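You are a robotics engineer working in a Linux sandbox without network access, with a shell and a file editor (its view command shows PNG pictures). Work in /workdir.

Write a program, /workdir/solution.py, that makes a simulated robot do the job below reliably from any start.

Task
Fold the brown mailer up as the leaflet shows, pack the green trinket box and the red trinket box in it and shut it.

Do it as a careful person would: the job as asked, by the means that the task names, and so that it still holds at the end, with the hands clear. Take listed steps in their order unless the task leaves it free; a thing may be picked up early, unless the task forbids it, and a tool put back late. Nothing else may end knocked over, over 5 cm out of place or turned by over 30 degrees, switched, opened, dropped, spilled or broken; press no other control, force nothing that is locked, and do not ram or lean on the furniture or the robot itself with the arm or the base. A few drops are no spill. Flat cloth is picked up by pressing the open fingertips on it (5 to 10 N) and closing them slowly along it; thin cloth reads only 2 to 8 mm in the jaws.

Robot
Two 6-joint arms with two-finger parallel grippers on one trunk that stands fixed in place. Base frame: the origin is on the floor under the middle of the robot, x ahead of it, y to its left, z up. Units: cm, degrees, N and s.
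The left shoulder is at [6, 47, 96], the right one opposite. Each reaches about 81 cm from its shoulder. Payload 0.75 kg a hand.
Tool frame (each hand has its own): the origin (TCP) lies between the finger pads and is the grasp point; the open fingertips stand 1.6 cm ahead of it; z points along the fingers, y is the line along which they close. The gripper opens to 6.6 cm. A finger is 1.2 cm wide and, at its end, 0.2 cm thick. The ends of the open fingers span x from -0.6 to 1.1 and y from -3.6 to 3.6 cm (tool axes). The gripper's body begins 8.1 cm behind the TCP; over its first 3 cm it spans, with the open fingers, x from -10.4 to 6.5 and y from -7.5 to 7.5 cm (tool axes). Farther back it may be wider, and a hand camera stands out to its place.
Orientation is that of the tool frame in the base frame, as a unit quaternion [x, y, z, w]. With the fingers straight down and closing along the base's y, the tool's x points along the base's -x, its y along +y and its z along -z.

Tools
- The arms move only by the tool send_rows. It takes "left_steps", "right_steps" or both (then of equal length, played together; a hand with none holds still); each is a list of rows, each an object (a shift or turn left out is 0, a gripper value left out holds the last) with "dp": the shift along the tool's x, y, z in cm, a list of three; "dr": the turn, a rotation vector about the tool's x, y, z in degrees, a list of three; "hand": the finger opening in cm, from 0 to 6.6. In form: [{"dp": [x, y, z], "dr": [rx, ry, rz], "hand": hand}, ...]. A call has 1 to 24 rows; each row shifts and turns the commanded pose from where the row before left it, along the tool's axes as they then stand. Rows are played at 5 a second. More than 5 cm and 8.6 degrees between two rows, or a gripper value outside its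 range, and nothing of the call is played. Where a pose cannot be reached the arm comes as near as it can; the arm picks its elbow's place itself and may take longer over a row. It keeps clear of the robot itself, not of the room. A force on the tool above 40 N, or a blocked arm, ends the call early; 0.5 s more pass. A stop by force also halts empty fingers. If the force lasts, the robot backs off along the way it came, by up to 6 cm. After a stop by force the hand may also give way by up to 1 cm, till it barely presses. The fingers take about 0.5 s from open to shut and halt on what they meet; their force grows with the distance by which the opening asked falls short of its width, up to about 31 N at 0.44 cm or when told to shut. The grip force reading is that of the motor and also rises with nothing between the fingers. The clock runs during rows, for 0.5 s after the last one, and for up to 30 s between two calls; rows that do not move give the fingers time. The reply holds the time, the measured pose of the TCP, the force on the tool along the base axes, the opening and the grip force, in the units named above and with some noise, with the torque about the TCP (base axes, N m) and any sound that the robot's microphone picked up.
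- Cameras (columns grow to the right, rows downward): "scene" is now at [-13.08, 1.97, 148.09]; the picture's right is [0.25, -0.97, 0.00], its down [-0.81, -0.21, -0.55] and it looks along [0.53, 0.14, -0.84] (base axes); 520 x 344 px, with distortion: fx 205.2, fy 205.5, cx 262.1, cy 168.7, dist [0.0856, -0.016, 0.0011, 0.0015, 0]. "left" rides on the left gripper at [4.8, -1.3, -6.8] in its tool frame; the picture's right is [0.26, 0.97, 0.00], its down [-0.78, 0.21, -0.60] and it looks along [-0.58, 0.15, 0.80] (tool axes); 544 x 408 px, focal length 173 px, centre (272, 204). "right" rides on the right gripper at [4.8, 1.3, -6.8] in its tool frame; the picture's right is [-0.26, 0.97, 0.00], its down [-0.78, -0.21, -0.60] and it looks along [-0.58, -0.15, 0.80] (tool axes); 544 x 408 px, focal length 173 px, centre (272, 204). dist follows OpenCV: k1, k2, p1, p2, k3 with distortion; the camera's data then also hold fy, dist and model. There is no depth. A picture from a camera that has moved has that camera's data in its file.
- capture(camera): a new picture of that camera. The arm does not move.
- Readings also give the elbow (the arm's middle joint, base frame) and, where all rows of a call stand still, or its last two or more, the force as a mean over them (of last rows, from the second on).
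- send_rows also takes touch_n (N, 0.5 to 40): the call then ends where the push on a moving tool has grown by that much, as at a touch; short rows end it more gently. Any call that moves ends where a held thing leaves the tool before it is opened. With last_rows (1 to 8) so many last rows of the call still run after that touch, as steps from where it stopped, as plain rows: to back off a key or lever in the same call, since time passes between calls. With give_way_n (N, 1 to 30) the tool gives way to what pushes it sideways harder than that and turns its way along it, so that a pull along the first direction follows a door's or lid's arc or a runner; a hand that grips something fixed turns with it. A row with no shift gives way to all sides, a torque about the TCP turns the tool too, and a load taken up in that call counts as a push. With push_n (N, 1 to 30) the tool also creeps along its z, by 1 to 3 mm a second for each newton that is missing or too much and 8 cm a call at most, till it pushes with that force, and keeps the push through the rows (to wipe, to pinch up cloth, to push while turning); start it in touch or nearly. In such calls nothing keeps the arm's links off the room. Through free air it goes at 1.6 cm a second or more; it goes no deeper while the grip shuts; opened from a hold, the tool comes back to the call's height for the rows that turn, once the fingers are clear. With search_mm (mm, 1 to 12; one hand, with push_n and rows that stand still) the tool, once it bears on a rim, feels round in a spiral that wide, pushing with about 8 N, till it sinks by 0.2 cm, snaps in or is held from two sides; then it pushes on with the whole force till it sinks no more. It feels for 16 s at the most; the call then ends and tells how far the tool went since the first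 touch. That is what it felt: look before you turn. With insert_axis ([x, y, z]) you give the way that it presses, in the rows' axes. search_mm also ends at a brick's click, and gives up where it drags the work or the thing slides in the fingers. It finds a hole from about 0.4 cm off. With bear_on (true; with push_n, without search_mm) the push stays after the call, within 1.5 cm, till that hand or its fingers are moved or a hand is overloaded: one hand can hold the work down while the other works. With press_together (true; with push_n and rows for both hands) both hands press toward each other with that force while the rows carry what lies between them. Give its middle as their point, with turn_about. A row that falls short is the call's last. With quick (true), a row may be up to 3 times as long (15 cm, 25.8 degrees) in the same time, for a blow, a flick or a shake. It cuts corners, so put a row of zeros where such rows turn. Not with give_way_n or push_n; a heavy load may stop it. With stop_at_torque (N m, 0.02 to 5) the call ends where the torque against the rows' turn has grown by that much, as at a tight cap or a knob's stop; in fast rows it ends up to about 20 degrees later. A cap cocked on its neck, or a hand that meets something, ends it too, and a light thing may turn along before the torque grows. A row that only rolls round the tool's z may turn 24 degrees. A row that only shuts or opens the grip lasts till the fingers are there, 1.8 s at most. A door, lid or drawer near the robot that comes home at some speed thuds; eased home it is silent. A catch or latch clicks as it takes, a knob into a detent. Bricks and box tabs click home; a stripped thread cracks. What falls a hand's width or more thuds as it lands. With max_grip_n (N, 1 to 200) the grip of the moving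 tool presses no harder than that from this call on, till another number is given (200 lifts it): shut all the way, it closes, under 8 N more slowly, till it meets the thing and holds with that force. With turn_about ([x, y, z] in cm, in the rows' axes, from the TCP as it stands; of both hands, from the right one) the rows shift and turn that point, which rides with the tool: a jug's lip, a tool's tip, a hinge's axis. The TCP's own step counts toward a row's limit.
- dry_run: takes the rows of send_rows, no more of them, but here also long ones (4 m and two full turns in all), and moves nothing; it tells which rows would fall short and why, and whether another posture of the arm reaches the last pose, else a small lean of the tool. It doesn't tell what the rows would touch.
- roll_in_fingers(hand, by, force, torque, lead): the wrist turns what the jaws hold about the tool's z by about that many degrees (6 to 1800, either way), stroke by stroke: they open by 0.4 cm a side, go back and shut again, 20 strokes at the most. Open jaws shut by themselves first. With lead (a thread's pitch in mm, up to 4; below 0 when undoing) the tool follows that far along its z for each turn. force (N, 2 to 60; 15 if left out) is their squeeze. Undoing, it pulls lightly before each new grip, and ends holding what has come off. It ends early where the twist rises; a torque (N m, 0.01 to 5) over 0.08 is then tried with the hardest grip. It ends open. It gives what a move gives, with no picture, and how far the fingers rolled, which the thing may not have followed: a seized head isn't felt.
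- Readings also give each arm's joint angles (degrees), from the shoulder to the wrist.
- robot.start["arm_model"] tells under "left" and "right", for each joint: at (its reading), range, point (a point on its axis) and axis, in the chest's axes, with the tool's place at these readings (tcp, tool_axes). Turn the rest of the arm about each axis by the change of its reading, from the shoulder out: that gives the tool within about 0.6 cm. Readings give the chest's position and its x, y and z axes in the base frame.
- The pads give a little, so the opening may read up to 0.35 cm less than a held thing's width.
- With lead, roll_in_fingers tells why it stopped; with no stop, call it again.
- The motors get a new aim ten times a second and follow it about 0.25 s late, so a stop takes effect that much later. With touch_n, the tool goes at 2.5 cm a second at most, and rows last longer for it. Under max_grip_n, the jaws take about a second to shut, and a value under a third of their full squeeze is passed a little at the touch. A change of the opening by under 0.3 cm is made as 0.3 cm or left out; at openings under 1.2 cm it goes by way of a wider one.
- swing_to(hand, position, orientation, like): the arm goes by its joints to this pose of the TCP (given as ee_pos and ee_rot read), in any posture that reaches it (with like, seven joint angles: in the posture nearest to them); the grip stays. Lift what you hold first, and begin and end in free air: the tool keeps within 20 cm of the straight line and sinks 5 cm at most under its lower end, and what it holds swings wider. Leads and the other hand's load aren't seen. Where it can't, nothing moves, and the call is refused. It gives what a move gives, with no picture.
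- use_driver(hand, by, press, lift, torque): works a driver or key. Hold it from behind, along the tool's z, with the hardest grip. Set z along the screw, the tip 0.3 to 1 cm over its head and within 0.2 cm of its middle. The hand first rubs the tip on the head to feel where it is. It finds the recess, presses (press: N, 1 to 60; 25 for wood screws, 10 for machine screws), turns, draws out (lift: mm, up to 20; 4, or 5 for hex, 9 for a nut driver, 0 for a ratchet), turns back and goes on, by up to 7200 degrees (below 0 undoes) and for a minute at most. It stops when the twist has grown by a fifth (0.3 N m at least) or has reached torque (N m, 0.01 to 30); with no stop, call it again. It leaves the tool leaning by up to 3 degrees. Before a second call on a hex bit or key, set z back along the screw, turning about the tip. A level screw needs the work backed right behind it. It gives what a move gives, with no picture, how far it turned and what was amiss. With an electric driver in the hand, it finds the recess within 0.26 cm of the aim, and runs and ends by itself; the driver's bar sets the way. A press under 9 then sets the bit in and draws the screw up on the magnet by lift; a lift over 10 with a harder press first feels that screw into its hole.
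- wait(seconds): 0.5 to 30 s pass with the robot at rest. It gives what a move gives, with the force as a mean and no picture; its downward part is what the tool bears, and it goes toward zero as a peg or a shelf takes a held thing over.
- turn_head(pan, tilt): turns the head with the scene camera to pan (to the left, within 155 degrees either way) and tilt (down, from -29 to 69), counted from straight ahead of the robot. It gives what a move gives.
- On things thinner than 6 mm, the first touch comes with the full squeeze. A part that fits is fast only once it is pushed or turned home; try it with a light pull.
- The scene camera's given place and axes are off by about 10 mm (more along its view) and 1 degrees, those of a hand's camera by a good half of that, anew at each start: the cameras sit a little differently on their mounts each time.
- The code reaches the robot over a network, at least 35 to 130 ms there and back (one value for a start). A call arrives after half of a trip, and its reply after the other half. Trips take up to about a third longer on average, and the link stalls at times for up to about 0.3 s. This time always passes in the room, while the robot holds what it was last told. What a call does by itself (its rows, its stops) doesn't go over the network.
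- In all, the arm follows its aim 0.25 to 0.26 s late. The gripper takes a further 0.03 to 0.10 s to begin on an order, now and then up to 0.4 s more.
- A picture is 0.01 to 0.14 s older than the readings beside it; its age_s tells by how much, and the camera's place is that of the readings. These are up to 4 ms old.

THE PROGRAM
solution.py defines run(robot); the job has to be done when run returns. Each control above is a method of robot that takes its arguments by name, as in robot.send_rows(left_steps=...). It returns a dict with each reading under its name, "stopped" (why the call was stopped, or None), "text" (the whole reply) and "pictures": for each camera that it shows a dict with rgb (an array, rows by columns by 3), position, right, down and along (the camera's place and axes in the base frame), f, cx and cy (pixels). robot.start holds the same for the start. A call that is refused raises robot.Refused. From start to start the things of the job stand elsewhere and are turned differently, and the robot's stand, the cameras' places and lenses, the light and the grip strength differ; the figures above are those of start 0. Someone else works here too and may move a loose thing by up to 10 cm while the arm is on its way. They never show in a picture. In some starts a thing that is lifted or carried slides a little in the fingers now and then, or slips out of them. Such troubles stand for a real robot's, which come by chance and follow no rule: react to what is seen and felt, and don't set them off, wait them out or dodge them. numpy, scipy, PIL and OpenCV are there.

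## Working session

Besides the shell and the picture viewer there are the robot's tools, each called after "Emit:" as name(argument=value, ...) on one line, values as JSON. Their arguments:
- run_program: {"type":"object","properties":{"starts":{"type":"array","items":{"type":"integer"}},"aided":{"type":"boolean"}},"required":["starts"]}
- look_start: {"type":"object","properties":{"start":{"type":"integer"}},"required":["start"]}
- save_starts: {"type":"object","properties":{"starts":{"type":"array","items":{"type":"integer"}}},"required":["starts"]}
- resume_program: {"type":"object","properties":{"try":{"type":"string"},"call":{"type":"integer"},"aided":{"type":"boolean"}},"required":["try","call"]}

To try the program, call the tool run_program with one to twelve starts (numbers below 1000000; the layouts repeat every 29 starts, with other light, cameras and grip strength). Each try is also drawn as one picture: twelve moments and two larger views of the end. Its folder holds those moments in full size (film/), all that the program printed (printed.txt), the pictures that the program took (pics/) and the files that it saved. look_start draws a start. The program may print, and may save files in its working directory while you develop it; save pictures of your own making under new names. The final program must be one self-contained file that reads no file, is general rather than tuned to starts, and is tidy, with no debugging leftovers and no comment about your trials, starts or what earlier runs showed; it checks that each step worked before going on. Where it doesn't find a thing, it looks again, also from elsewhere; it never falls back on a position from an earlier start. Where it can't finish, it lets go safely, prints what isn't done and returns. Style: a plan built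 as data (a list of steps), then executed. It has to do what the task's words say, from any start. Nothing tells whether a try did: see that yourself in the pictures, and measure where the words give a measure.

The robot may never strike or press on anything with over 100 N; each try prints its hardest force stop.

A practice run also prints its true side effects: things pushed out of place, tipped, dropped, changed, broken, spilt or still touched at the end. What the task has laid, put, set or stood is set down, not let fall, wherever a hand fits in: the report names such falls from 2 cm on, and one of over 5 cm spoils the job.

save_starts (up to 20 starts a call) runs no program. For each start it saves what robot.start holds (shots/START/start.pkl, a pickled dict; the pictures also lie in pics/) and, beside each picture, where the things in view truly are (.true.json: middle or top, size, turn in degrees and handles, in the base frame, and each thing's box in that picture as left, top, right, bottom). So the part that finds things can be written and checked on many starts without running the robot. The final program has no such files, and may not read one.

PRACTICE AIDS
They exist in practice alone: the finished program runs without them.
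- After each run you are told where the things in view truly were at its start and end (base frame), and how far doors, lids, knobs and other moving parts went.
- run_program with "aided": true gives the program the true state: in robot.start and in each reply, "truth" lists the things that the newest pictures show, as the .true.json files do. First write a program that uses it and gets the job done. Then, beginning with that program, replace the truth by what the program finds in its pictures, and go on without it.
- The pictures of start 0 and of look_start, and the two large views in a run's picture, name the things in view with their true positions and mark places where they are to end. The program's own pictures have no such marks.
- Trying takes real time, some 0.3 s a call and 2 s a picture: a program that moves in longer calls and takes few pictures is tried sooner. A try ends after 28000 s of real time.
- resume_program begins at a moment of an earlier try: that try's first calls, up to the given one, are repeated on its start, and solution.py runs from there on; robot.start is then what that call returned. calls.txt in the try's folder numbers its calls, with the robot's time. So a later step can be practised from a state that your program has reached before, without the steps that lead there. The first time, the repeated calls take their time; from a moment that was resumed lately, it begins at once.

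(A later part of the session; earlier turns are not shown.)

```bash
cd /workdir && cat v2/arm.py v2/calib.py v2/plan.py
```

```text
TIP = np.array([0.38, 0, 1.51])
STIFF = np.radians([75, 275, 235, 52, 190, 25])
class Trouble(Exception):
    """A step can't go on as planned."""
class NoRoom(Trouble):
    """The hands can't do a step where the mailer lies."""
class Slipped(Trouble):
    """What the jaws held has left them."""
class Moved(Trouble):
    """A thing isn't where it was seen."""
def jacobian(h, q, point=None):
    p, R, ax, pt = chain(h, q); p = p + R @ TIP if point is None else point
    return np.vstack([np.cross(ax, p - pt).T * math.pi / 180, ax.T])

def wrench(force=None, at=(0, 0, 0), moment=0.0):
    """Force and moment about the point between the fingertips, for a force that acts that far from it."""
    force = np.zeros(3) if force is None else np.asarray(force, float)
    return force if len(force) == 6 else np.r_[force, np.cross(at, force) + moment]

class Arm:
    """One arm. Its poses are true poses of the point between the fingertips."""
    def __init__(s, h):
        s.h = h; s.zero = np.zeros(6); s.base = np.zeros(3); s.tip = TIP.copy(); s.cam_p = CAM_P[h]; s.cam_R = CAM_R[h]
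        s.band = np.array([0.28, 0.7, 0.26, 0.2, 0.18, 0.28]); s.planted = False; s.held = None; s.sag = np.zeros(6); s.side = np.zeros(6); s.load = np.zeros(3)
    def read(s, rep):
        s.raw = np.array(rep[s.h + '_ee_pos'], float), Rot.from_quat(rep[s.h + '_ee_rot']).as_matrix()
        j = joints(rep, s.h); p, R = chain(s.h, j)[:2]; J = jacobian(s.h, j, p)[:3]
        s.q = j + J.T @ np.linalg.solve(J @ J.T + 0.05 * np.eye(3), s.raw[0] - p); s.raw = s.raw[0], chain(s.h, s.q)[1]
        s.opening = rep[s.h + '_opening']; s.force = np.array(rep[s.h + '_ft_force'], float); s.squeeze = rep[s.h + '_grip_force']
    def pose(s, q=None):
        p, R = chain(s.h, (s.q if q is None else q) + s.zero)[:2]; return p + R @ s.tip + s.base, R
    def solve(s, p, R):
        q = ik(s.h, np.asarray(p) - R @ s.tip - s.base, R); return None if q is None else q - s.zero
    def camera(s, q=None):
        p, R = s.pose(q); return p + R @ (s.cam_p - TIP), R @ s.cam_R
    def give(s, q, load):
        return jacobian(s.h, q).T @ (load * np.repeat([180 / math.pi, 1], 3)) / 100 / STIFF
    def aims(s, path, loads):
        """Joint commands that make up for sag and friction and press with the given loads."""
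        out, side, last = [], s.side.copy(), s.q
        for q, load in zip(path, loads):
            side = np.clip(side + (q - last) / 0.08, -1, 1) * (not s.planted); last, s.load = q, wrench(load)
            out.append(q + s.give(q, s.load) + s.sag + s.band * side)
        s.side, s.goal = side, last
        return out

class Rig:
    """The robot, seen as two calibrated arms."""
    def __init__(s, robot):
        s.robot = robot; s.clicks = 0; s.head = None; s.left, s.right = s.arms = Arm('left'), Arm('right'); s.take(robot.start)
        for a in s.arms: s.sync(a)
    def other(s, a): return s.arms[a is s.left]
    def take(s, rep):
        s.clicks += sum(line.count('click') for line in rep.get('text', '').splitlines() if 'heard' in line)
        if 'left_ee_pos' in rep:
            for a in s.arms: a.read(rep)
        record(s, rep)
        return rep
    def sync(s, a):
        a.cmd, a.goal, a.side, a.load = a.raw, a.q.copy(), np.zeros(6), np.zeros(3)
    def swing(s, a, q):
        p, R = chain(a.h, q)[:2]
        s.take(s.robot.swing_to(hand=a.h, position=p.tolist(), orientation=Rot.from_matrix(R).as_quat().tolist(), like=[q[0], q[1], 0, *q[2:]]))
        s.sync(a); a.cmd, a.goal = (p, R), np.array(q, float)
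    def play(s, plans, **options):
        """plans: {arm: [(joints, opening or None, load)]}, one entry for each row."""
        n = max(len(p) for p in plans.values())
        plans = {a: p + [(p[-1][0], None, p[-1][2])] * (n - len(p)) for a, p in plans.items()}
        aims = {a: [chain(a.h, q)[:2] for q in a.aims([r[0] for r in p], [r[2] for r in p])] for a, p in plans.items()}
        script = []
        for i in range(n):
            gaps = {a: (aims[a][i][0] - a.cmd[0], rv(aims[a][i][1] @ a.cmd[1].T)) for a in plans}
            parts = math.ceil(max(max(np.linalg.norm(d) / 4.9, np.linalg.norm(w) / 8.4, 0.1) for d, w in gaps.values()))
            for _ in range(parts):
                script.append({})
                for a, (d, w) in gaps.items():
                    pos, R = a.cmd; a.cmd = pos + d / parts, rot(w / parts) @ R
                    script[-1][a] = row = {'dp': (R.T @ d / parts).tolist(), 'dr': (R.T @ w / parts).tolist()}
                    if plans[a][i][1] is not None: row['hand'] = float(np.clip(plans[a][i][1], 0, 6.6))
            for a in plans: a.cmd = aims[a][i]
        for i in range(0, len(script), 24):
            steps = {a.h + '_steps': [row[a] for row in script[i:i + 24]] for a in plans}
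            rep = s.take(s.robot.send_rows(**steps, **options))
            short = [a for a in plans if any(k.startswith(a.h + ' hand out of reach') for k in rep)]
            if rep['stopped'] or short:
                log('STOP', rep['stopped'], [v for k, v in rep.items() if 'out of reach' in k])
                for a in s.arms if rep['stopped'] else short: s.sync(a)
                raise (Slipped if 'held thing left' in str(rep['stopped']) else Trouble)(rep['stopped'] or 'a pose is out of reach')
    def rows(s, a, marks, speed=3.5, turn=6.0, straight=True):
        """Rows through the marks (position, axes[, opening[, load]]), straight or by the joints."""
        out, q0, load0 = [], a.goal, wrench(a.load)
        for mark in marks:
            p, R, opening, load = (*mark, None, None)[:4]; load = wrench(load)
            q1 = a.solve(p, R); p0, R0 = a.pose(q0); w = rv(R @ R0.T)
            if q1 is None: raise Trouble('a pose is out of reach')
            if straight:
                n = max(1, math.ceil(max(np.linalg.norm(p - p0) / speed, np.linalg.norm(w) / turn, np.linalg.norm((load - load0)[:3]) / 4) - 1e-6))
                path = [a.solve(p0 + (p - p0) * t, rot(w * t) @ R0) for t in np.arange(1, n + 1) / n]
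                if any(q is None for q in path): raise Trouble('a path is out of reach')
            else:
                path = s.blend(a, q0, q1, speed, turn); n = len(path)
            out += [(q, opening if i == 0 else None, load0 + (load - load0) * (i + 1) / n) for i, q in enumerate(path)]
            q0, load0 = q1, load
        return out
    def blend(s, a, q0, q1, speed=3.5, turn=6.0):
        poses = [a.pose(q0 + (q1 - q0) * t) for t in np.linspace(0, 1, 9)]
        n = max(1, math.ceil(8 * max(max(np.linalg.norm(u[0] - v[0]) / speed, np.linalg.norm(rv(u[1].T @ v[1])) / turn) for u, v in zip(poses, poses[1:]))))
        return [q0 + (q1 - q0) * (i + 1) / n for i in range(n)]
    def move(s, a, marks, speed=3.5, turn=6.0, straight=True, **options):
        a.planted = False
        s.play({a: s.rows(a, marks, speed, turn, straight)}, **options)
    def settle(s, a, tol=0.1, tries=4):
        """In free air: bring the tool to its goal, and learn how the arm sags here."""
        for _ in range(tries):
            miss = a.goal - a.q; off = jacobian(a.h, a.q) @ miss
            if np.linalg.norm(off[:3]) < tol and np.linalg.norm(off[3:]) < 1.0: return
            a.sag = a.sag + 0.7 * miss; s.play({a: [(a.goal, None, np.zeros(3))]})
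    def press(s, a, load, opening=None, **options):
        """Bear with this load on what the fingers touch now."""
        a.goal, a.planted = a.q.copy(), True
        s.play({a: s.rows(a, [(*a.pose(), opening, load)])}, **options)
    def grip(s, a, opening, **options):
        s.play({a: [(a.goal, opening, a.load), (a.goal, None, a.load)]}, **options)
    def picture(s, name): return s.take(s.robot.capture(camera=name))['pictures'][name]

def finger_pixels(h, mount, X, view):
    x = (X - CAM_P[h] - mount[:3]) @ (rot(mount[3:]) @ CAM_R[h]); return view.c + view.f * x[..., :2] / x[..., 2:]
def finger_edges(h, mount, opening, view):
    U, N = [], []
    for side in (1, -1):
        P = (FINGER + [0, opening / 2, 0]) * [1, side, 1]
        for i, t in ((0, np.linspace(0.06, 0.94, 14)), (2, np.linspace(0.25, 0.75, 5)), (3, np.linspace(0.06, 0.94, 18))):
            u = finger_pixels(h, mount, P[i] + (P[i + 1] - P[i]) * t[:, None], view); d = unit(u[-1] - u[0])
            U.append(u); N.append(np.tile(np.array([-d[1], d[0]]) * side, (len(t), 1)))
    return np.vstack(U), np.vstack(N)
def finger_mask(a, view, opening):
    mask = np.zeros(view.rgb.shape[:2], np.uint8)
    body = np.vstack([FINGER, [[1.5, 0.3, -1.5], [2.3, 0.5, -3.2], [2.3, 2.2, -3.2], [-1.9, 2.2, -4.4], [-1.9, 0.6, -4.4], [2.4, 0.6, -5.8], [2.4, 2.2, -5.8]]])
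    for side in (1, -1):
        x = ((body + [0, opening / 2, 0]) * [1, side, 1] - a.cam_p) @ a.cam_R; u = view.c + view.f * x[:, :2] / np.maximum(x[:, 2:], 0.4)
        for part in (u[:6], u[[0, 4, 5, 6, 7, 8, 9, 10, 11]]): cv2.fillConvexPoly(mask, cv2.convexHull(np.round(part).astype(np.int32)), 1)
    return cv2.dilate(mask, np.ones((3, 3), np.uint8))
def find_mount(a, shots):
    """Where the camera sits on the hand, from the fingers' outline. shots: [(opening, view)]."""
    view = shots[0][1]; groups = {}
    for opening, v in shots: groups.setdefault(round(opening), []).append((opening, v.rgb))
    images = [(np.mean([o for o, _ in g]), np.max([im for _, im in g], 0).astype(np.float32).mean(-1)) for g in groups.values()]
    mount, rng = np.zeros(6), np.random.default_rng(0); sd = np.array([0.55, 0.55, 0.6, 0.45, 0.45, 0.45])
    for width, spread, count in ((5, 1.0, 700), (3, 0.3, 250), (1.5, 0.1, 200)):
        soft = [(o, cv2.GaussianBlur(np.log(g + 10), (0, 0), width * 0.7)) for o, g in images]
        def score(x):
            edges = [(g, *finger_edges(a.h, x, o, view)) for o, g in soft]
            return sum(np.clip(sample(g, U + N * width) - sample(g, U - N * width), -1, 1).sum() for g, U, N in edges)
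        best = score(mount)
        for i in range(count):
            x = rng.normal(size=6) * sd * spread if spread == 1 and i < 400 else mount + rng.normal(size=6) * sd * spread * 0.3
            if score(x) > best: best, mount = score(x), x
    for reach in (7, 5, 3, 3):
        found, t = [], np.arange(-reach, reach + 0.01, 0.25)
        for o, g in images:
            U, N = finger_edges(a.h, mount, o, view); line = sample(cv2.GaussianBlur(g, (0, 0), 0.6), U[:, None] + N[:, None] * t[:, None])
            d = line[:, 4:] - line[:, :-4]; top = d.max(1, keepdims=True)
            w = np.maximum(d - 0.6 * top, 0) * (abs(np.arange(d.shape[1]) - d.argmax(1)[:, None]) < 6)
            found.append((o, U + N * ((w * t[2:-2]).sum(1) / (w.sum(1) + 1e-9))[:, None], N, ramp(top[:, 0], 5, 20)))
        miss = lambda x: np.concatenate([((finger_edges(a.h, x, o, view)[0] - T) * N).sum(1) * w for o, T, N, w in found] + [0.3 * x / sd])
        for _ in range(3):
            r = miss(mount); J = np.array([(miss(mount + 1e-3 * e) - r) * 1e3 for e in np.eye(6)]).T
            w = 1 / (1 + (r * 5 / reach) ** 2); w[-6:] = 1; mount = mount - np.linalg.solve(J.T @ (J * w[:, None]), J.T @ (w * r))
    a.cam_p, a.cam_R = CAM_P[a.h] + mount[:3], rot(mount[3:]) @ CAM_R[a.h]
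    log('mount', a.h, fmt(mount, 2), '%.2f' % np.median(abs(r)))
    return np.median(abs(r)) < 0.6

def calibrate(rig, m, views):
    """Joint offsets of both arms and the flat blank's place, from views of it."""
    n = 12; sd = np.r_[5.0, 5, 10, np.tile([2.0, 1.2, 1.5, 3.5, 3, 2.5] + [0.1] * 3 + [0.06] * 3, 2)]; x = np.zeros(3 + 2 * n); m0 = m.copy()
    def apply(x):
        for a, y in zip(rig.arms, x[3:].reshape(2, n)): a.zero, a.base, a.tip = y[:6], y[6:9], TIP + y[9:]
        return Mailer(m0.pos + [x[0], x[1], 0], Rz(x[2]) @ m0.R)
    for reaches, sure in (((36, 26, 18, 12, 8, 5, 3), (1.5, 4.0)), ((14, 9, 6, 4, 3), (0.7, 1.5)), ((5, 3, 3), (0.7, 1.5))):
        seen = []
        for v in views:
            v.eye0, v.axes0 = v.eye, v.axes = v.arm.camera(v.q); v.info = np.diag(1 / np.repeat(sure, 3) ** 2)
            C = fit(m, [v], {}, reaches, (1e-3, 1e-3), (1e-3, 1e-3), False)[1][-6:, -6:]
            if v.support > 30: seen.append((v, (v.eye - m.pos) @ m.R, m.R.T @ v.axes, np.linalg.cholesky(np.linalg.inv(4 * C + np.diag(np.repeat([0.05, 0.1], 3) ** 2))).T))
        def miss(x):
            mm = apply(x); out = []
            for v, eye, axes, W in seen:
                e, A = v.arm.camera(v.q); out.append(W @ np.r_[e - mm.pos - mm.R @ eye, rv(A @ (mm.R @ axes).T)])
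            return np.array(out).reshape(-1, 6)
        for it in range(8):
            r = miss(x); J = np.array([(miss(x + 1e-2 * e) - r).ravel() * 100 for e in np.eye(len(x))]).T
            size = np.linalg.norm(r, axis=1); w = np.repeat(1 / (1 + (size / max(3.0, 1.5 * np.median(size))) ** 2) ** 2, 6)
            x = x - np.linalg.solve(J.T @ (J * w[:, None]) + np.diag(1 / sd ** 2), J.T @ (w * r.ravel()) + x / sd ** 2)
        m = apply(x)
    log('cal', fmt(size), [int(v.support) for v in views]); log('cal', fmt(x[:3]), '|', fmt(x[3:9]), '|', fmt(x[15:21]))
    return m, [sum(v.arm is a and e < 5 for (v, *_), e in zip(seen, size)) for a in rig.arms]

LIMITS = np.array([[-170, 170], [-100, 68], [10, 170], [-171, 171], [12, 122], [-171, 171]])
def _skin():
    g = np.mgrid[-20:20:0.9, -11:27:0.9].reshape(2, -1).T; k = LABELS[((g[:, 1] + 13) * 20).astype(int), ((g[:, 0] + 21) * 20).astype(int)]
    half = len(RIM) // 2
    return np.vstack([np.c_[g, 0 * k][k >= 0], RIM[:half] * [1, 1, 0]]), np.r_[k[k >= 0], RIM_OWNER[:half]]
SKIN, SKIN_OWNER = _skin()
def skin(m):
    R, t = m.frames()[:2]; return np.einsum('nij,nj->ni', R[SKIN_OWNER], SKIN) + t[SKIN_OWNER]
BODY = np.array([[-0.5, 0, -10.35, 1.8, 7.5, 1.1], [-5.3, 0, -13.1, 5.9, 2.3, 2.2], [3.4, 0, -9.9, 2.6, 2.4, 1.0], [-1, 0, -20, 3.4, 3.8, 5.0]])
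BODY_POINTS = np.vstack([b[:3] + b[3:] * np.stack(np.meshgrid(*[np.linspace(-1, 1, int(h / 1.6) + 2) for h in b[3:]]), -1).reshape(-1, 3) for b in BODY])
@functools.lru_cache(None)
def finger_points(opening, step=0.25):
    s = np.r_[np.arange(-0.1, 3, step), np.arange(3, 7.6, 2 * step)]
    return np.vstack([np.c_[x, b * (opening / 2 + y), -s] for x in (np.minimum(0.5 + 0.26 * s, 2.2), -np.minimum(0.5 + 0.4 * s, 3.0)) for b in (1, -1) for y in (0.095 * s, np.minimum(0.22 + 0.43 * s, 2.5))])
def hand_gaps(X, opening):
    """Distances of points (in the tool's axes, from between the fingertips) to the fingers and to the hand's body."""
    u, s, big = abs(X[:, 1]) - opening / 2, -X[:, 2], np.maximum; t = np.minimum(s, 6.3); x = abs(X[:, 0] + 0.07 * t) - 0.5 - 0.33 * t
    finger = big(big(big(0.095 * s - u, (u - 0.22 - 0.43 * s) * 0.92), big(u - 2.5, x * 0.95)), big(-0.1 - s, s - 9.3))
    return finger, functools.reduce(np.minimum, [box_gap(X - b[:3], b[3:]) for b in BODY])
def box_gap(X, half):
    d = abs(X) - half; return np.maximum(np.maximum(d[:, 0], d[:, 1]), d[:, 2])
class Posture:
    """The room that an arm takes up: points of its fingers, of its hand's body and of its forearm's middle line."""
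    def __init__(s, a, q, opening):
        p, s.R, _, pivots = chain(a.h, q + a.zero); s.p = p + s.R @ a.tip + a.base; s.q, s.opening, s.held = q, opening, a.held
        s.fingers = s.p + finger_points(round(opening, 1), 0.5) @ s.R.T; s.body = s.p + BODY_POINTS @ s.R.T
        s.forearm = pivots[2] + (pivots[3] - pivots[2]) * np.linspace(0, 1, 13)[:, None]
    def near(s, X):
        """Which of the points are near the hand, and their distances to its fingers and to its body."""
        X = (X - s.p) @ s.R; close = box_gap(X - [-2, 0, -12], np.array([14.5, 13.5, 17])) < 0
        return close, *hand_gaps(X[close], s.opening)
    def apart(s, taken, least=-np.inf):
        """By how much the arm is clearer than it has to be of the room that the other one takes."""
        hand, forearm = taken; _, fingers, body = s.near(hand); gap = min(body.min(initial=9) - 1.7, fingers.min(initial=9) - 1.0)
        if gap < least: return gap
        return min(gap, np.min(hand_gaps((forearm - s.p) @ s.R, s.opening)) - 6.0, cdist(np.vstack(taken), s.forearm[4::2]).min() - 6.0)
def thinned(X, size): return X[np.unique(np.round(X / size), axis=0, return_index=True)[1]]
def sweep(postures):
    """The room that an arm takes up in several postures: points of the hand and of the forearm."""
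    return thinned(np.vstack([x for p in postures for x in (p.fingers, p.body)]), 1.2), thinned(np.vstack([p.forearm for p in postures]), 2.0)
def standing(a): return sweep([Posture(a, a.q, a.opening)])

class World:
    """The mailer, the table's edge, and the other things as boxes (centre, axes, half size)."""
    def __init__(s, m):
        s.m = m; s.edge = None; s.seated = set(); s.packed = set(); s.stage = None; s.tries = collections.Counter(); s.things = {'platform': (np.array([0, 0, 74.0]), np.eye(3), np.array([18.8, 70, 9.3]))}
    def having(s, m):
        other = copy.copy(s); other.m = m; return other
    def gaps(s, posture, cloud, touch):
        fingers, body = posture.fingers, posture.body
        yield min(body[:, 2].min() - TABLE_Z - 1.2, 9 if 'table' in touch else fingers[:, 2].min() - TABLE_Z - 0.2)
        close, finger_gap, body_gap = posture.near(cloud[0]); allowed = np.array([n in touch for n in NAMES])
        yield min(body_gap.min(initial=9) - 0.7, finger_gap[~allowed[cloud[1][close]]].min(initial=9) - 0.4)
        for name, (centre, axes, half) in s.things.items():
            yield min(box_gap((body - centre) @ axes, half).min() - 1.0, box_gap((posture.forearm - centre) @ axes, half).min() - 5.0,
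                      9 if name in touch else box_gap((fingers - centre) @ axes, half).min() - 0.6)
        if posture.held:
            centre, axes, half = posture.held; yield min(box_gap(((cloud[0] - posture.p) @ posture.R - centre) @ axes, half).min(), posture.p[2] - TABLE_Z - 4.0) - 0.5
    def room(s, posture, cloud=None, touch=(), other=None, least=-np.inf):
        """By how much the arm is clearer than it has to be. touch: what the fingers may meet."""
        room = posture.apart(other, least) if other else 9.0
        for gap in s.gaps(posture, cloud or cloud_of(s.m), touch):
            if room < least: break
            room = min(room, gap)
        return room

class Mark:
    """A pose on a stroke, with the mailer's shape there, what the fingers may touch and how they push. alone: the other hand isn't there yet."""
    def __init__(s, p, R, opening, m, touch=(), load=None, alone=False):
        s.p, s.R, s.opening, s.m, s.touch, s.load, s.alone = p, R, opening, m, touch, np.zeros(3) if load is None else load, alone
    def __iter__(s): return iter((s.p, s.R, s.opening, s.load))
def cloud_of(m):
    """Points all over the mailer, and the panel that each belongs to."""
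    if isinstance(m, tuple): return m
    if 'cloud' not in m.memo(): m.known['cloud'] = skin(m), SKIN_OWNER
    return m.known['cloud']
def joined(shapes):
    X, owner = map(np.concatenate, zip(*map(cloud_of, shapes))); ix = np.unique(np.c_[np.round(X / 0.6), owner], axis=0, return_index=True)[1]
    return X[ix], owner[ix]
def strain(q):
    """How awkward a posture is: stretched, near a joint's stop or near the wrist's dead point."""
    return (max(0, 45 - q[2]) / 20) ** 2 + (max(0, 30 - q[4]) / 14) ** 2 + (max(0, q[1] - 58) / 9) ** 2 + (max(0, abs(q[5]) - 140) / 40) ** 2 + (max(0, q[2] - 140) / 15) ** 2
def allowed(q, slack=0.0): return q is not None and (q > LIMITS[:, 0] - slack).all() and (q < LIMITS[:, 1] + slack).all()
def reach_cost(a, p, R):
    q = a.solve(p, R); return strain(q) if allowed(q, 6) else np.inf
def tightness(gap): return 2.5 * max(0, 1 - gap) ** 2

class Stroke:
    """A way for one arm through some marks. It may come with the stroke by which the other arm holds the mailer."""
    def __init__(s, arm, marks, postures, cost, gap):
        s.arm, s.marks, s.postures, s.cost, s.gap, s.hold = arm, marks, postures, cost, gap, None
    def taken(s): return sweep([p for p, k in zip(s.postures, s.marks) if not k.alone])
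def joints_for(a, marks):
    out = []
    for k in marks:
        q = a.solve(k.p, k.R)
        if not allowed(q) or (out and abs(q - out[-1]).max() > 100): return None
        out.append(q)
    return out
def strokes(w, options, other=None, least=-0.25, limit=9.0):
    """The strokes that are within reach and clear, cheapest first. options: (cost, arm, function that gives the marks, the strain in that cost)."""
    ready = []
    for n, (cost, a, make, counted) in enumerate(sorted(options, key=lambda option: option[0])):
        while ready and ready[0][0] <= cost: yield heapq.heappop(ready)[2]
        if cost > limit: break
        marks = make(); joints = joints_for(a, marks)
        if joints is None: continue
        cost += max(map(strain, joints)) - counted; gap, postures = 1.0, []
        for k, q in list(zip(marks, joints))[::-1]:
            postures.insert(0, Posture(a, q, k.opening)); gap = min(gap, w.room(postures[0], cloud_of(k.m), k.touch, None if k.alone else other, least))
            if gap < least: break
        else:
            cost += tightness(gap); heapq.heappush(ready, (cost, n, Stroke(a, marks, postures, cost, gap)))
    yield from (stroke for cost, _, stroke in sorted(ready) if cost <= limit)
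def choose(w, options, **limits):
    for stroke in strokes(w, options, **limits): return stroke
    raise NoRoom('there is no room for the hand')
def choose_beside(rig, w, a, options):
    """The stroke for one hand while the other one stays where it is."""
    return choose(w, [o for o in options if o[1] is a], other=standing(rig.other(a)), least=-0.9, limit=16)
def choose_pair(rig, w, options, holders, in_step=False, least=-0.25):
    """A stroke for one hand, and one by which the other hand holds the mailer. holders(arm, stroke) gives the options for that."""
    best, cost, pools = None, 12.0, {}
    for stroke in itertools.islice(strokes(w, options, limit=8), 30):
        if stroke.cost + 0.3 > cost: break
        b = rig.other(stroke.arm)
        if b not in pools: pools[b] = itertools.tee(itertools.islice(strokes(w, holders(b, stroke), limit=5), 200), 1)[0]
        for hold in copy.copy(pools[b]):
            if stroke.cost + hold.cost > cost - 0.1: break
            gap = 1.0
            for i, (k, posture) in enumerate(zip(hold.marks[::-1], hold.postures[::-1])):
                if gap > least and not k.alone: gap = min(gap, posture.apart(sweep([stroke.postures[-1 - i]]) if in_step else stroke.taken, least))
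            total = stroke.cost + hold.cost + tightness(gap - least - 0.25)
            if gap > least and total < cost: best, stroke.hold, cost = stroke, hold, total
    if best is None: raise NoRoom('there is no room for both hands')
    best.cost = cost
    return best
@functools.lru_cache(None)
def attitudes(leans, turn, around=30):
    """Tool axes that point down with these leans, in all directions and spun about the fingers."""
    return [(lean, rot(lean * np.array([cosd(az), sind(az), 0])) @ np.diag([-1.0, 1, -1]) @ Rz(spin))
            for lean in leans for az in range(0, 360 if lean else 1, around) for spin in range(0, 360, turn)]

def raised(a, q, height, radius=99.0):
    """The posture with the fingertips at least that high, and the wrist no farther out than radius."""
    p, R = a.pose(q); p = p + max(0, TABLE_Z + height - p[2]) * UP; wrist = p - R[:, 2] * (HAND + 1.5) - SH[a.h]
    r = math.hypot(*wrist[:2]); p[:2] -= wrist[:2] / r * max(0, r - min(radius, math.sqrt(max(58.5 ** 2 - wrist[2] ** 2, 100))))
    up = a.solve(p, R)
    return up if allowed(up, 2) and abs(up - q).max() < 110 else q
def route(w, a, q1, opening, other, margin):
    """Postures that lead from the arm's goal to q1 through free air."""
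    q0, best = a.goal, (-np.inf, None)
    room = lambda q: min(w.room(Posture(a, q, o), other=other) for o in {round(opening, 1), round(a.opening, 1)})
    ends = [(a.pose(q)[0], room(q)) for q in (q0, q1)]
    for h0, h1, radius in [(0, 0, 99)] + [(h, k, r) for r in (99, 40, 28) for h, k in ((10, 10), (17, 17), (26, 0), (0, 26), (26, 26), (32, 32))]:
        via = [q0, raised(a, q0, h0), raised(a, q0, h0, radius), raised(a, q1, h1, radius), raised(a, q1, h1), q1]; worst = np.inf
        for u, v in zip(via, via[1:]):
            n = int(abs((v - u) * [1, 1, 0.9, 0.4, 0.45, 0.25]).max() / 1.6)
            for t in np.arange(1, n + 1) / max(n, 1):
                if worst < best[0]: break
                q = u + (v - u) * t; p = a.pose(q)[0]
                worst = min(worst, room(q) - min([margin] + [gap - 0.3 + 0.2 * np.linalg.norm(p - end) for end, gap in ends]))
        if worst > best[0]: best = worst, [v for u, v in zip(via, via[1:]) if abs(v - u).max() > 0.01]
        if worst >= 0: break
    if best[0] < 0.1 - margin: raise Trouble('there is no free way for the %s arm' % a.h)
    return best[1]
def travel(rig, w, a, q1, opening=None, margin=1.5):
    """Take the arm through free air to the posture q1."""
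    rows, q0 = [], a.goal; a.planted = False
    for q in route(w, a, q1, a.opening if opening is None else opening, standing(rig.other(a)), margin):
        rows += [(v, None, np.zeros(3)) for v in rig.blend(a, q0, q)]; q0 = q
    rows += [(q1, None, np.zeros(3))]; rows[len(rows) // 2] = (rows[len(rows) // 2][0], opening, np.zeros(3))
    rig.play({a: rows})
```

```bash
cd /workdir && cat v2/scene.py v2/hold.py
```

```text
def from_above(v, image, centre, yaw, half, cell=0.5, height=TABLE_Z):
    """The image laid out on a level plane, and the place of each of its cells."""
    u = np.arange(-half, half + 0.01, cell); X = np.r_[centre[:2], height] + np.dstack([*np.meshgrid(u, u), 0 * np.add.outer(u, u)]) @ Rz(yaw).T
    uv = v.project(X); seen = v.inside(uv, 0) & ((X - v.eye) @ v.axes[:, 2] > 1)
    return sample(image.astype(np.float32), uv) * (seen[..., None] if image.ndim == 3 else seen), X
def draw(polygons, shape):
    mask = np.zeros(shape, np.uint8)
    for P in polygons: cv2.fillPoly(mask, [np.round(np.clip(P, -4000, 4000) * 8).astype(np.int32)], 1, shift=3)
    return mask
def corners(m):
    """The outline of each panel."""
    R, t = m.frames()[:2]; return [np.c_[PANELS[n][3], np.zeros(len(PANELS[n][3]))] @ R[k].T + t[k] for k, n in enumerate(NAMES)]
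def search(v, images, centre, reach, size, cell, yaws, rate):
    """The place near centre, on its level, and the yaw at which a pattern fits best: (score, place, yaw).

    rate(yaw, shadow, mean) gives the score at every place. shadow(polygons) is the mask that the camera casts from
    them on that level; mean(k, mask) is the mean of image k under it."""
    n = round(size / cell); maps = [from_above(v, im, centre, 0, (round(reach / cell) + n) * cell, cell, centre[2]) for im in images]; best = -np.inf, centre, 0
    cast_down = lambda P: (v.eye + (P - v.eye) * (centre[2] - v.eye[2]) / np.minimum(P[:, 2:] - v.eye[2], -1) - centre)[:, :2] / cell + n
    shadow = lambda polygons: draw([cast_down(P) for P in polygons], (2 * n + 1,) * 2)
    mean = lambda k, mask: cv2.matchTemplate(maps[k][0], (mask / max(mask.sum(), 1)).astype(np.float32), cv2.TM_CCORR)
    for yaw in yaws:
        score = rate(yaw, shadow, mean); i, j = np.unravel_index(score.argmax(), score.shape)
        if score[i, j] > best[0]: best = float(score[i, j]), maps[0][1][i + n, j + n], yaw
    return best
def around(mask, cells): return cv2.dilate(mask, cv2.getStructuringElement(cv2.MORPH_ELLIPSE, (2 * cells + 1,) * 2)) - mask
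def rectangle(centre, yaw, x, y, y0=0.0, z=0.0): return centre + np.array([[-x, y0 - y, z], [x, y0 - y, z], [x, y0 + y, z], [-x, y0 + y, z]]) @ Rz(yaw).T
def find_mailer(v, m, reach, turns):
    """The mailer, slid and turned so that it covers the card in the picture, and how well it does."""
    def rate(turn, shadow, mean):
        inside = shadow(corners(Mailer(m.pos, Rz(turn) @ m.R, m.ang))); return mean(0, inside) - mean(0, around(inside, 3))
    score, pos, turn = search(v, [v.kind[..., 0] - v.kind[..., 1]], m.pos, reach, 36, 0.5, turns, rate)
    return score, Mailer(pos, Rz(turn) @ m.R, m.ang)
def find_trinket(v, colour, near, reach):
    """A trinket box by its coloured lid with the white ribbon: (score, middle of its top, yaw)."""
    red, yellow = v.hue[..., 0], v.hue[..., 1]
    lid = ramp(red, 0.38, 0.56) * ramp(yellow, 0.42, 0.3) if colour == 'red' else ramp(red, -0.12, -0.25) * (0.4 + 0.6 * ramp(yellow, 0.09, 0.15))
    images = [lid * ramp(v.lum, 8, 14) * (1 - v.hidden), np.log(v.img.min(-1) + 8), v.kind[..., 0]]; found = 0, near, 0; x, y = TRINKET[:2]
    for cell, reach, turns in ((0.3, reach, range(0, 180, 9)), (0.1, 1.0, range(-8, 9, 2))):
        _, centre, first = found
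        def rate(yaw, shadow, mean):
            top, low = rectangle(centre, yaw, x, y), rectangle(centre, yaw, x, y, z=-1.1); stripe = lambda y0, width: shadow([rectangle(centre, yaw, x - 0.3, width, y0)])
            inside = shadow([top] + [np.array([top[k - 1], top[k], low[k], low[k - 1]]) for k in range(4)]); ribbon = stripe(0, 0.15)
            ridge = mean(1, ribbon) - np.maximum(mean(1, stripe(1.1, 0.2)), mean(1, stripe(-1.1, 0.2)))
            return mean(0, inside * (1 - stripe(0, 0.6))) - 0.8 * mean(0, around(inside, round(0.6 / cell))) + np.tanh(ridge / 0.4) * (1 - mean(2, ribbon) * (colour != 'red'))
        found = search(v, images, centre, reach, 7, cell, [first + t for t in turns], rate)
    return found
def find_board(v, m, near):
    """The pale board that the trinket boxes stand on: (score, middle of its top, yaw)."""
    mailer = draw([v.project(P) for P in corners(m)], v.lum.shape); evidence = (v.kind[..., 0] - v.kind[..., 2]) * (1 - mailer - around(mailer, 2)); centre = np.r_[near[:2], TABLE_Z + 0.6]
    def rate(yaw, shadow, mean):
        inside = shadow([rectangle(centre, yaw, *BOARD[:2])]); return mean(0, around(1 - inside, 3)) - mean(0, around(inside, 3))
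    return search(v, [evidence], centre, 16, 12, 0.4, range(0, 180, 4), rate)
def find_table_edge(v, near):
    """The table's edge on the robot's side: a point on it and the level normal that leads onto the table."""
    green, X = from_above(v, v.kind[..., 2] * ramp(v.lum, 20, 30), near, 0, 62); solid = cv2.morphologyEx((green > 0.5).astype(np.uint8), cv2.MORPH_OPEN, np.ones((3, 3), np.uint8))
    _, part, stats, _ = cv2.connectedComponentsWithStats(solid); top = X[(stats[part, cv2.CC_STAT_AREA] > 40) & (solid > 0)]
    def side(azimuth):
        normal = Rz(azimuth)[:, 0]; depth = top @ normal; return (depth < depth.min() + 1).sum(), top[depth.argmin()], normal
    return max(map(side, range(15, 80)), key=lambda s: s[0])[1:]
def find_leaflet(v, near):
    """The leaflet's slanting board as a box, from where its white foot meets the green table."""
    white = ramp(v.lum / v.bright, 0.85, 1.1) * ramp(v.hue[..., 0], -0.2, -0.1) * ramp(v.hue[..., 1], 0.2, 0.12); best = (0, None, None)
    for yaw in range(-85, -5, 2):
        (G, X), (W, _) = (from_above(v, im, near, yaw, 62) for im in (v.kind[..., 2], white))
        edge = np.roll(np.maximum(G, np.roll(G, 2, 0)), 1, 0) * np.roll(W, -1, 0)
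        score = cv2.blur(edge, (84, 1)); d = X - np.r_[near[:2], TABLE_Z]; score *= (np.linalg.norm(d, axis=2) < 48) & (d @ Rz(yaw)[:, 1] > 5)
        k = np.unravel_index(score.argmax(), score.shape)
        if score[k] > best[0]: best = score[k], X[k], yaw
    if best[0] < 0.25: return None
    x, back, _ = Rz(best[2]).T; up = back * sind(30) + UP * cosd(30); n = np.cross(x, up)
    return best[1] + up * 16 - n * 8, np.column_stack([x, up, n]), np.array([23.0, 16, 8])

CREASE = {'F': 16.1, 'B': 16.1, 'L': 14.4, 'T': 13.4, 'e': 4.8, 'o': 11.3, 't': 10.7, 'i': 10.7, 'w': 10.1}
def hand_of(name): return -1 if name[0] == 'l' else 1
def springs_to(angle): return max(0.0, 0.58 * (angle - 13))
def moment(name, angle, rest):
    """What it takes (N cm) to bend a crease to that angle from where it rests."""
    peak = 15 + max(rest, 0) / 0.58
    return CREASE[name[-1]] * (1.4 + 0.002 * angle) * min(1.0, max(0.0, angle - rest) / (peak - rest))
def bending_force(m, shape, names, point, helped=0.0, softness=1.0):
    """The force at a point that holds these creases of the mailer in that shape."""
    _, _, axes, pivots = shape.frames(); levers = np.array([np.cross(axes[IDX[n]], point - pivots[IDX[n]]) for n in names])
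    need = np.array([moment(n, shape[n], m[n]) for n in names]) - helped
    return np.linalg.solve(levers.T @ levers + softness * np.eye(3), levers.T @ need)
def lowest(R, opening):
    """The height of the fingers' lowest point, from between the fingertips."""
    return (finger_points(opening) @ R[2]).min()
def bearing(shape, panel, x, y, R, opening=0.0, finger=0):
    """Where the hand is when a finger bears on the panel's outer face at (x, y)."""
    A, t = (v[IDX[panel]] for v in shape.frames()[:2]); p = A @ [x, y, 0] + t - R[:, 1] * finger * opening / 2
    P = finger_points(round(opening, 1)); P = (p + P[P[:, 1] * finger >= 0] @ R.T - t) @ A
    u = np.clip((P[:, :2] + [21, 13]) * 20, 0, 839).astype(int); on = LABELS[u[:, 1], u[:, 0]] == IDX[panel]
    return p - A[:, 2] * (P[on, 2].max(initial=0) + THICK / 2)
def option(cost, a, make, *values, counted=0.0): return cost + counted, a, functools.partial(make, *values), counted

def finger_holds(a, m, cloud, spots):
    """The shut fingers bear on the floor, or on the top of a finished side wall. spots: (cost, x, y)."""
    def make(p, R, touch):
        p = p - lowest(R, 0) * UP
        return [Mark(p + 2.5 * UP - 0.5 * R[:, 2], R, 0, m, alone=True), Mark(p, R, 0, cloud, touch)]
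    for cost, x, y in spots:
        on_wall = abs(x) > 7.5; p = m.at('floor', x, y, 5.55 if on_wall else THICK / 2)
        touch = [n for n in NAMES if n[0] == 'lr'[x > 0] and n[1] != 'w'] if on_wall else ('floor', 'B', 'table')
        for lean, R in attitudes((0, 14, 28), 180) if on_wall else attitudes((0, 14, 28, 42), 45):
            R = m.R @ R; effort = reach_cost(a, p, R)
            if effort < 3: yield option(cost + (lean / (30 if on_wall else 45)) ** 2, a, make, p, R, touch, counted=effort)
def wall_holds(a, m, cloud, spots):
    """The jaws take the front wall from above and press it down. spots: (cost, x)."""
    upright = m.copy(F=max(m['F'], 87))
    def make(x, R):
        p = m.at('F', x, -9.0)
        return [Mark(p - 4 * R[:, 2], R, 2.6, m, alone=True), Mark(p, R, 2.6, m, ('F',), alone=True), Mark(upright.at('F', x, -9.0), R, 0.3, cloud, ('F',))]
    for (cost, x), side, out, flip in itertools.product(spots, (0, 15, -15, 30, -30, 42, -42), (0, 10), (1, -1)):
        yield option(cost + (side / 40) ** 2 + out / 30, a, make, x, m.R @ rot([out, 0, 0]) @ rot([0, side, 0]) @ frame(-UP, y=[0, flip, 0]))
def holds(m, floor=(), wall=()):
    def options(a, stroke):
        cloud = joined([k.m for k in stroke.marks]); return [*finger_holds(a, m, cloud, floor), *wall_holds(a, m, cloud, wall)]
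    return options

def stand_by(rig, w, a, margin=1.5):
    p = np.array([30, 3 - 39 * SIGN[a.h], 105.0]); travel(rig, w, a, a.solve(p, stance(a.h, p, 5, 0, 0)), margin=margin)
def stance(h, p, lean, swing, spin):
    """Tool axes at p: leaning away from the shoulder, swung to the left of that, and spun about the fingers."""
    d = np.asarray(p) - SH[h]
    return Rz(math.degrees(math.atan2(d[1], d[0]))) @ rot([swing, -lean, 0]) @ np.diag([-1.0, 1, -1]) @ Rz(spin)
def approach(rig, w, stroke):
    """Bring the hand to the start of its stroke."""
    a = stroke.arm; travel(rig, w, a, stroke.postures[0].q, stroke.marks[0].opening); rig.settle(a, 0.15)
def begin(rig, w, stroke):
    """Take the other arm away if it is in the way, go to the start and see that the mailer hasn't moved meanwhile."""
    b = rig.other(stroke.arm)
    if Posture(b, b.q, b.opening).apart(sweep(stroke.postures)) < 2.5: stand_by(rig, w, b)
    approach(rig, w, stroke); check_still(rig, w)
def bear_down(rig, a, force):
    load = force
    for _ in range(3):
        rig.press(a, -load * UP)
        if abs(a.force[2] - force) < 3: break
        load = min(force + 10, load + 0.8 * (force - a.force[2]))
def take(rig, a, mark):
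    """Go in with open jaws and shut them."""
    rig.move(a, [mark], speed=1.2); rig.settle(a); rig.grip(a, 0, max_grip_n=200)
def hold_down(rig, w, hold, force):
    a, last = hold.arm, hold.marks[-1]; begin(rig, w, hold)
    if len(hold.marks) == 2: rig.move(a, [(last.p + 0.7 * UP, last.R)], speed=0.8)
    else: take(rig, a, hold.marks[1])
    rig.move(a, [(last.p, last.R, None, -6 * UP)], speed=0.4); bear_down(rig, a, force); trace(rig, a, 'hold')
def withdraw(rig, a, *shifts):
    """Stop pushing, then shift the hand."""
    p, R = a.pose(); a.goal = a.q.copy(); rig.move(a, [(p + shift, R) for shift in (0, *shifts)], speed=1.5)
def release(rig, a, opening, distance):
    """Open the jaws where they are and draw them back."""
    a.goal = a.q.copy(); rig.move(a, [(*a.pose(), opening)]); rig.grip(a, opening); withdraw(rig, a, -distance * a.pose()[1][:, 2])
def let_go(rig, hold):
    if len(hold.marks) == 2: withdraw(rig, hold.arm, 3 * UP)
    else: release(rig, hold.arm, 2.6, np.linalg.norm(hold.marks[0].p - hold.marks[1].p) + 0.5)
def beside(rig, w, stroke, options):
    """With the mailer held: see where it lies now, fit the stroke to that and go to its start."""
    glance(rig, w); stroke = choose_beside(rig, w, stroke.arm, options(w.m)); describe(w, stroke); approach(rig, w, stroke)
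    return stroke.marks

def between(a, marks):
    """Steps through the marks, with the jaws moving a little at a time."""
    steps = []
    for k in marks:
        p, R, opening, load = steps[-1] if steps else (*a.pose(a.goal), a.opening, wrench(a.load)); turn = rv(k.R @ R.T)
        n = 0 if k.opening is None else math.ceil(abs(k.opening - opening) / 0.6 - 0.3)
        steps += [(p + (k.p - p) * t, rot(turn * t) @ R, opening + (k.opening - opening) * t, load + (wrench(k.load) - load) * t) for t in np.arange(1, n) / max(n, 1)]
        steps.append((k.p, k.R, k.opening, wrench(k.load)))
    return steps
def braced(b, load):
    """A row in which the holding arm leans against the other one's push."""
    return b.goal, None, np.r_[-0.6 * load[:2], b.load[2]]
def stretched(rows, n): return [rows[((i + 1) * len(rows) - 1) // n] for i in range(n)]
def pushing(mark, load): return Mark(mark.p, mark.R, mark.opening, mark.m, load=load)
def gripping(marks): return [Mark(k.p, k.R, None, k.m, load=k.load) for k in marks]
def follow(rig, a, marks, most, extra=(0, 0, 0), holder=None, holder_marks=None, **options):
    """Go through the marks; where the hand lags, it pushes harder, by up to most newtons. Returns that extra force."""
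    a.planted = False
    for i, k in enumerate(marks):
        plans = {a: rig.rows(a, between(a, [pushing(k, wrench(k.load) + wrench(extra))]), 0.8)}
        if holder_marks: plans[holder] = stretched(rig.rows(holder, [holder_marks[i]], 0.3), len(plans[a]))
        elif holder: plans[holder] = [braced(holder, load) for _, _, load in plans[a]]
        rig.play(plans, **options); trace(rig, a, 'follow x[%s]' % fmt(np.array(extra) @ WORLD[0].m.R, 0), True); lag = k.p - a.pose()[0]
        if np.linalg.norm(lag) > 3.5: raise Trouble('the %s hand is held up' % a.h)
        J = jacobian(a.h, a.q)[:3] * 180 / math.pi; soft = J @ (J.T / np.degrees(STIFF)[:, None]) / 100
        extra = extra + 0.6 * np.linalg.solve(soft + 0.05 * np.eye(3), lag); extra *= min(1, most / (np.linalg.norm(extra) + 1e-9))
    return extra
def ease_back(rig, a, marks, holder):
    """Go back through the marks with a fading push, so that the flap doesn't snap."""
    rows = rig.rows(a, between(a, [pushing(k, k.load * ramp(-i, 1 - len(marks), 1)) for i, k in enumerate(marks[::-1])]), 1.5)
    rig.play({a: rows, holder: [braced(holder, load) for _, _, load in rows]})
```

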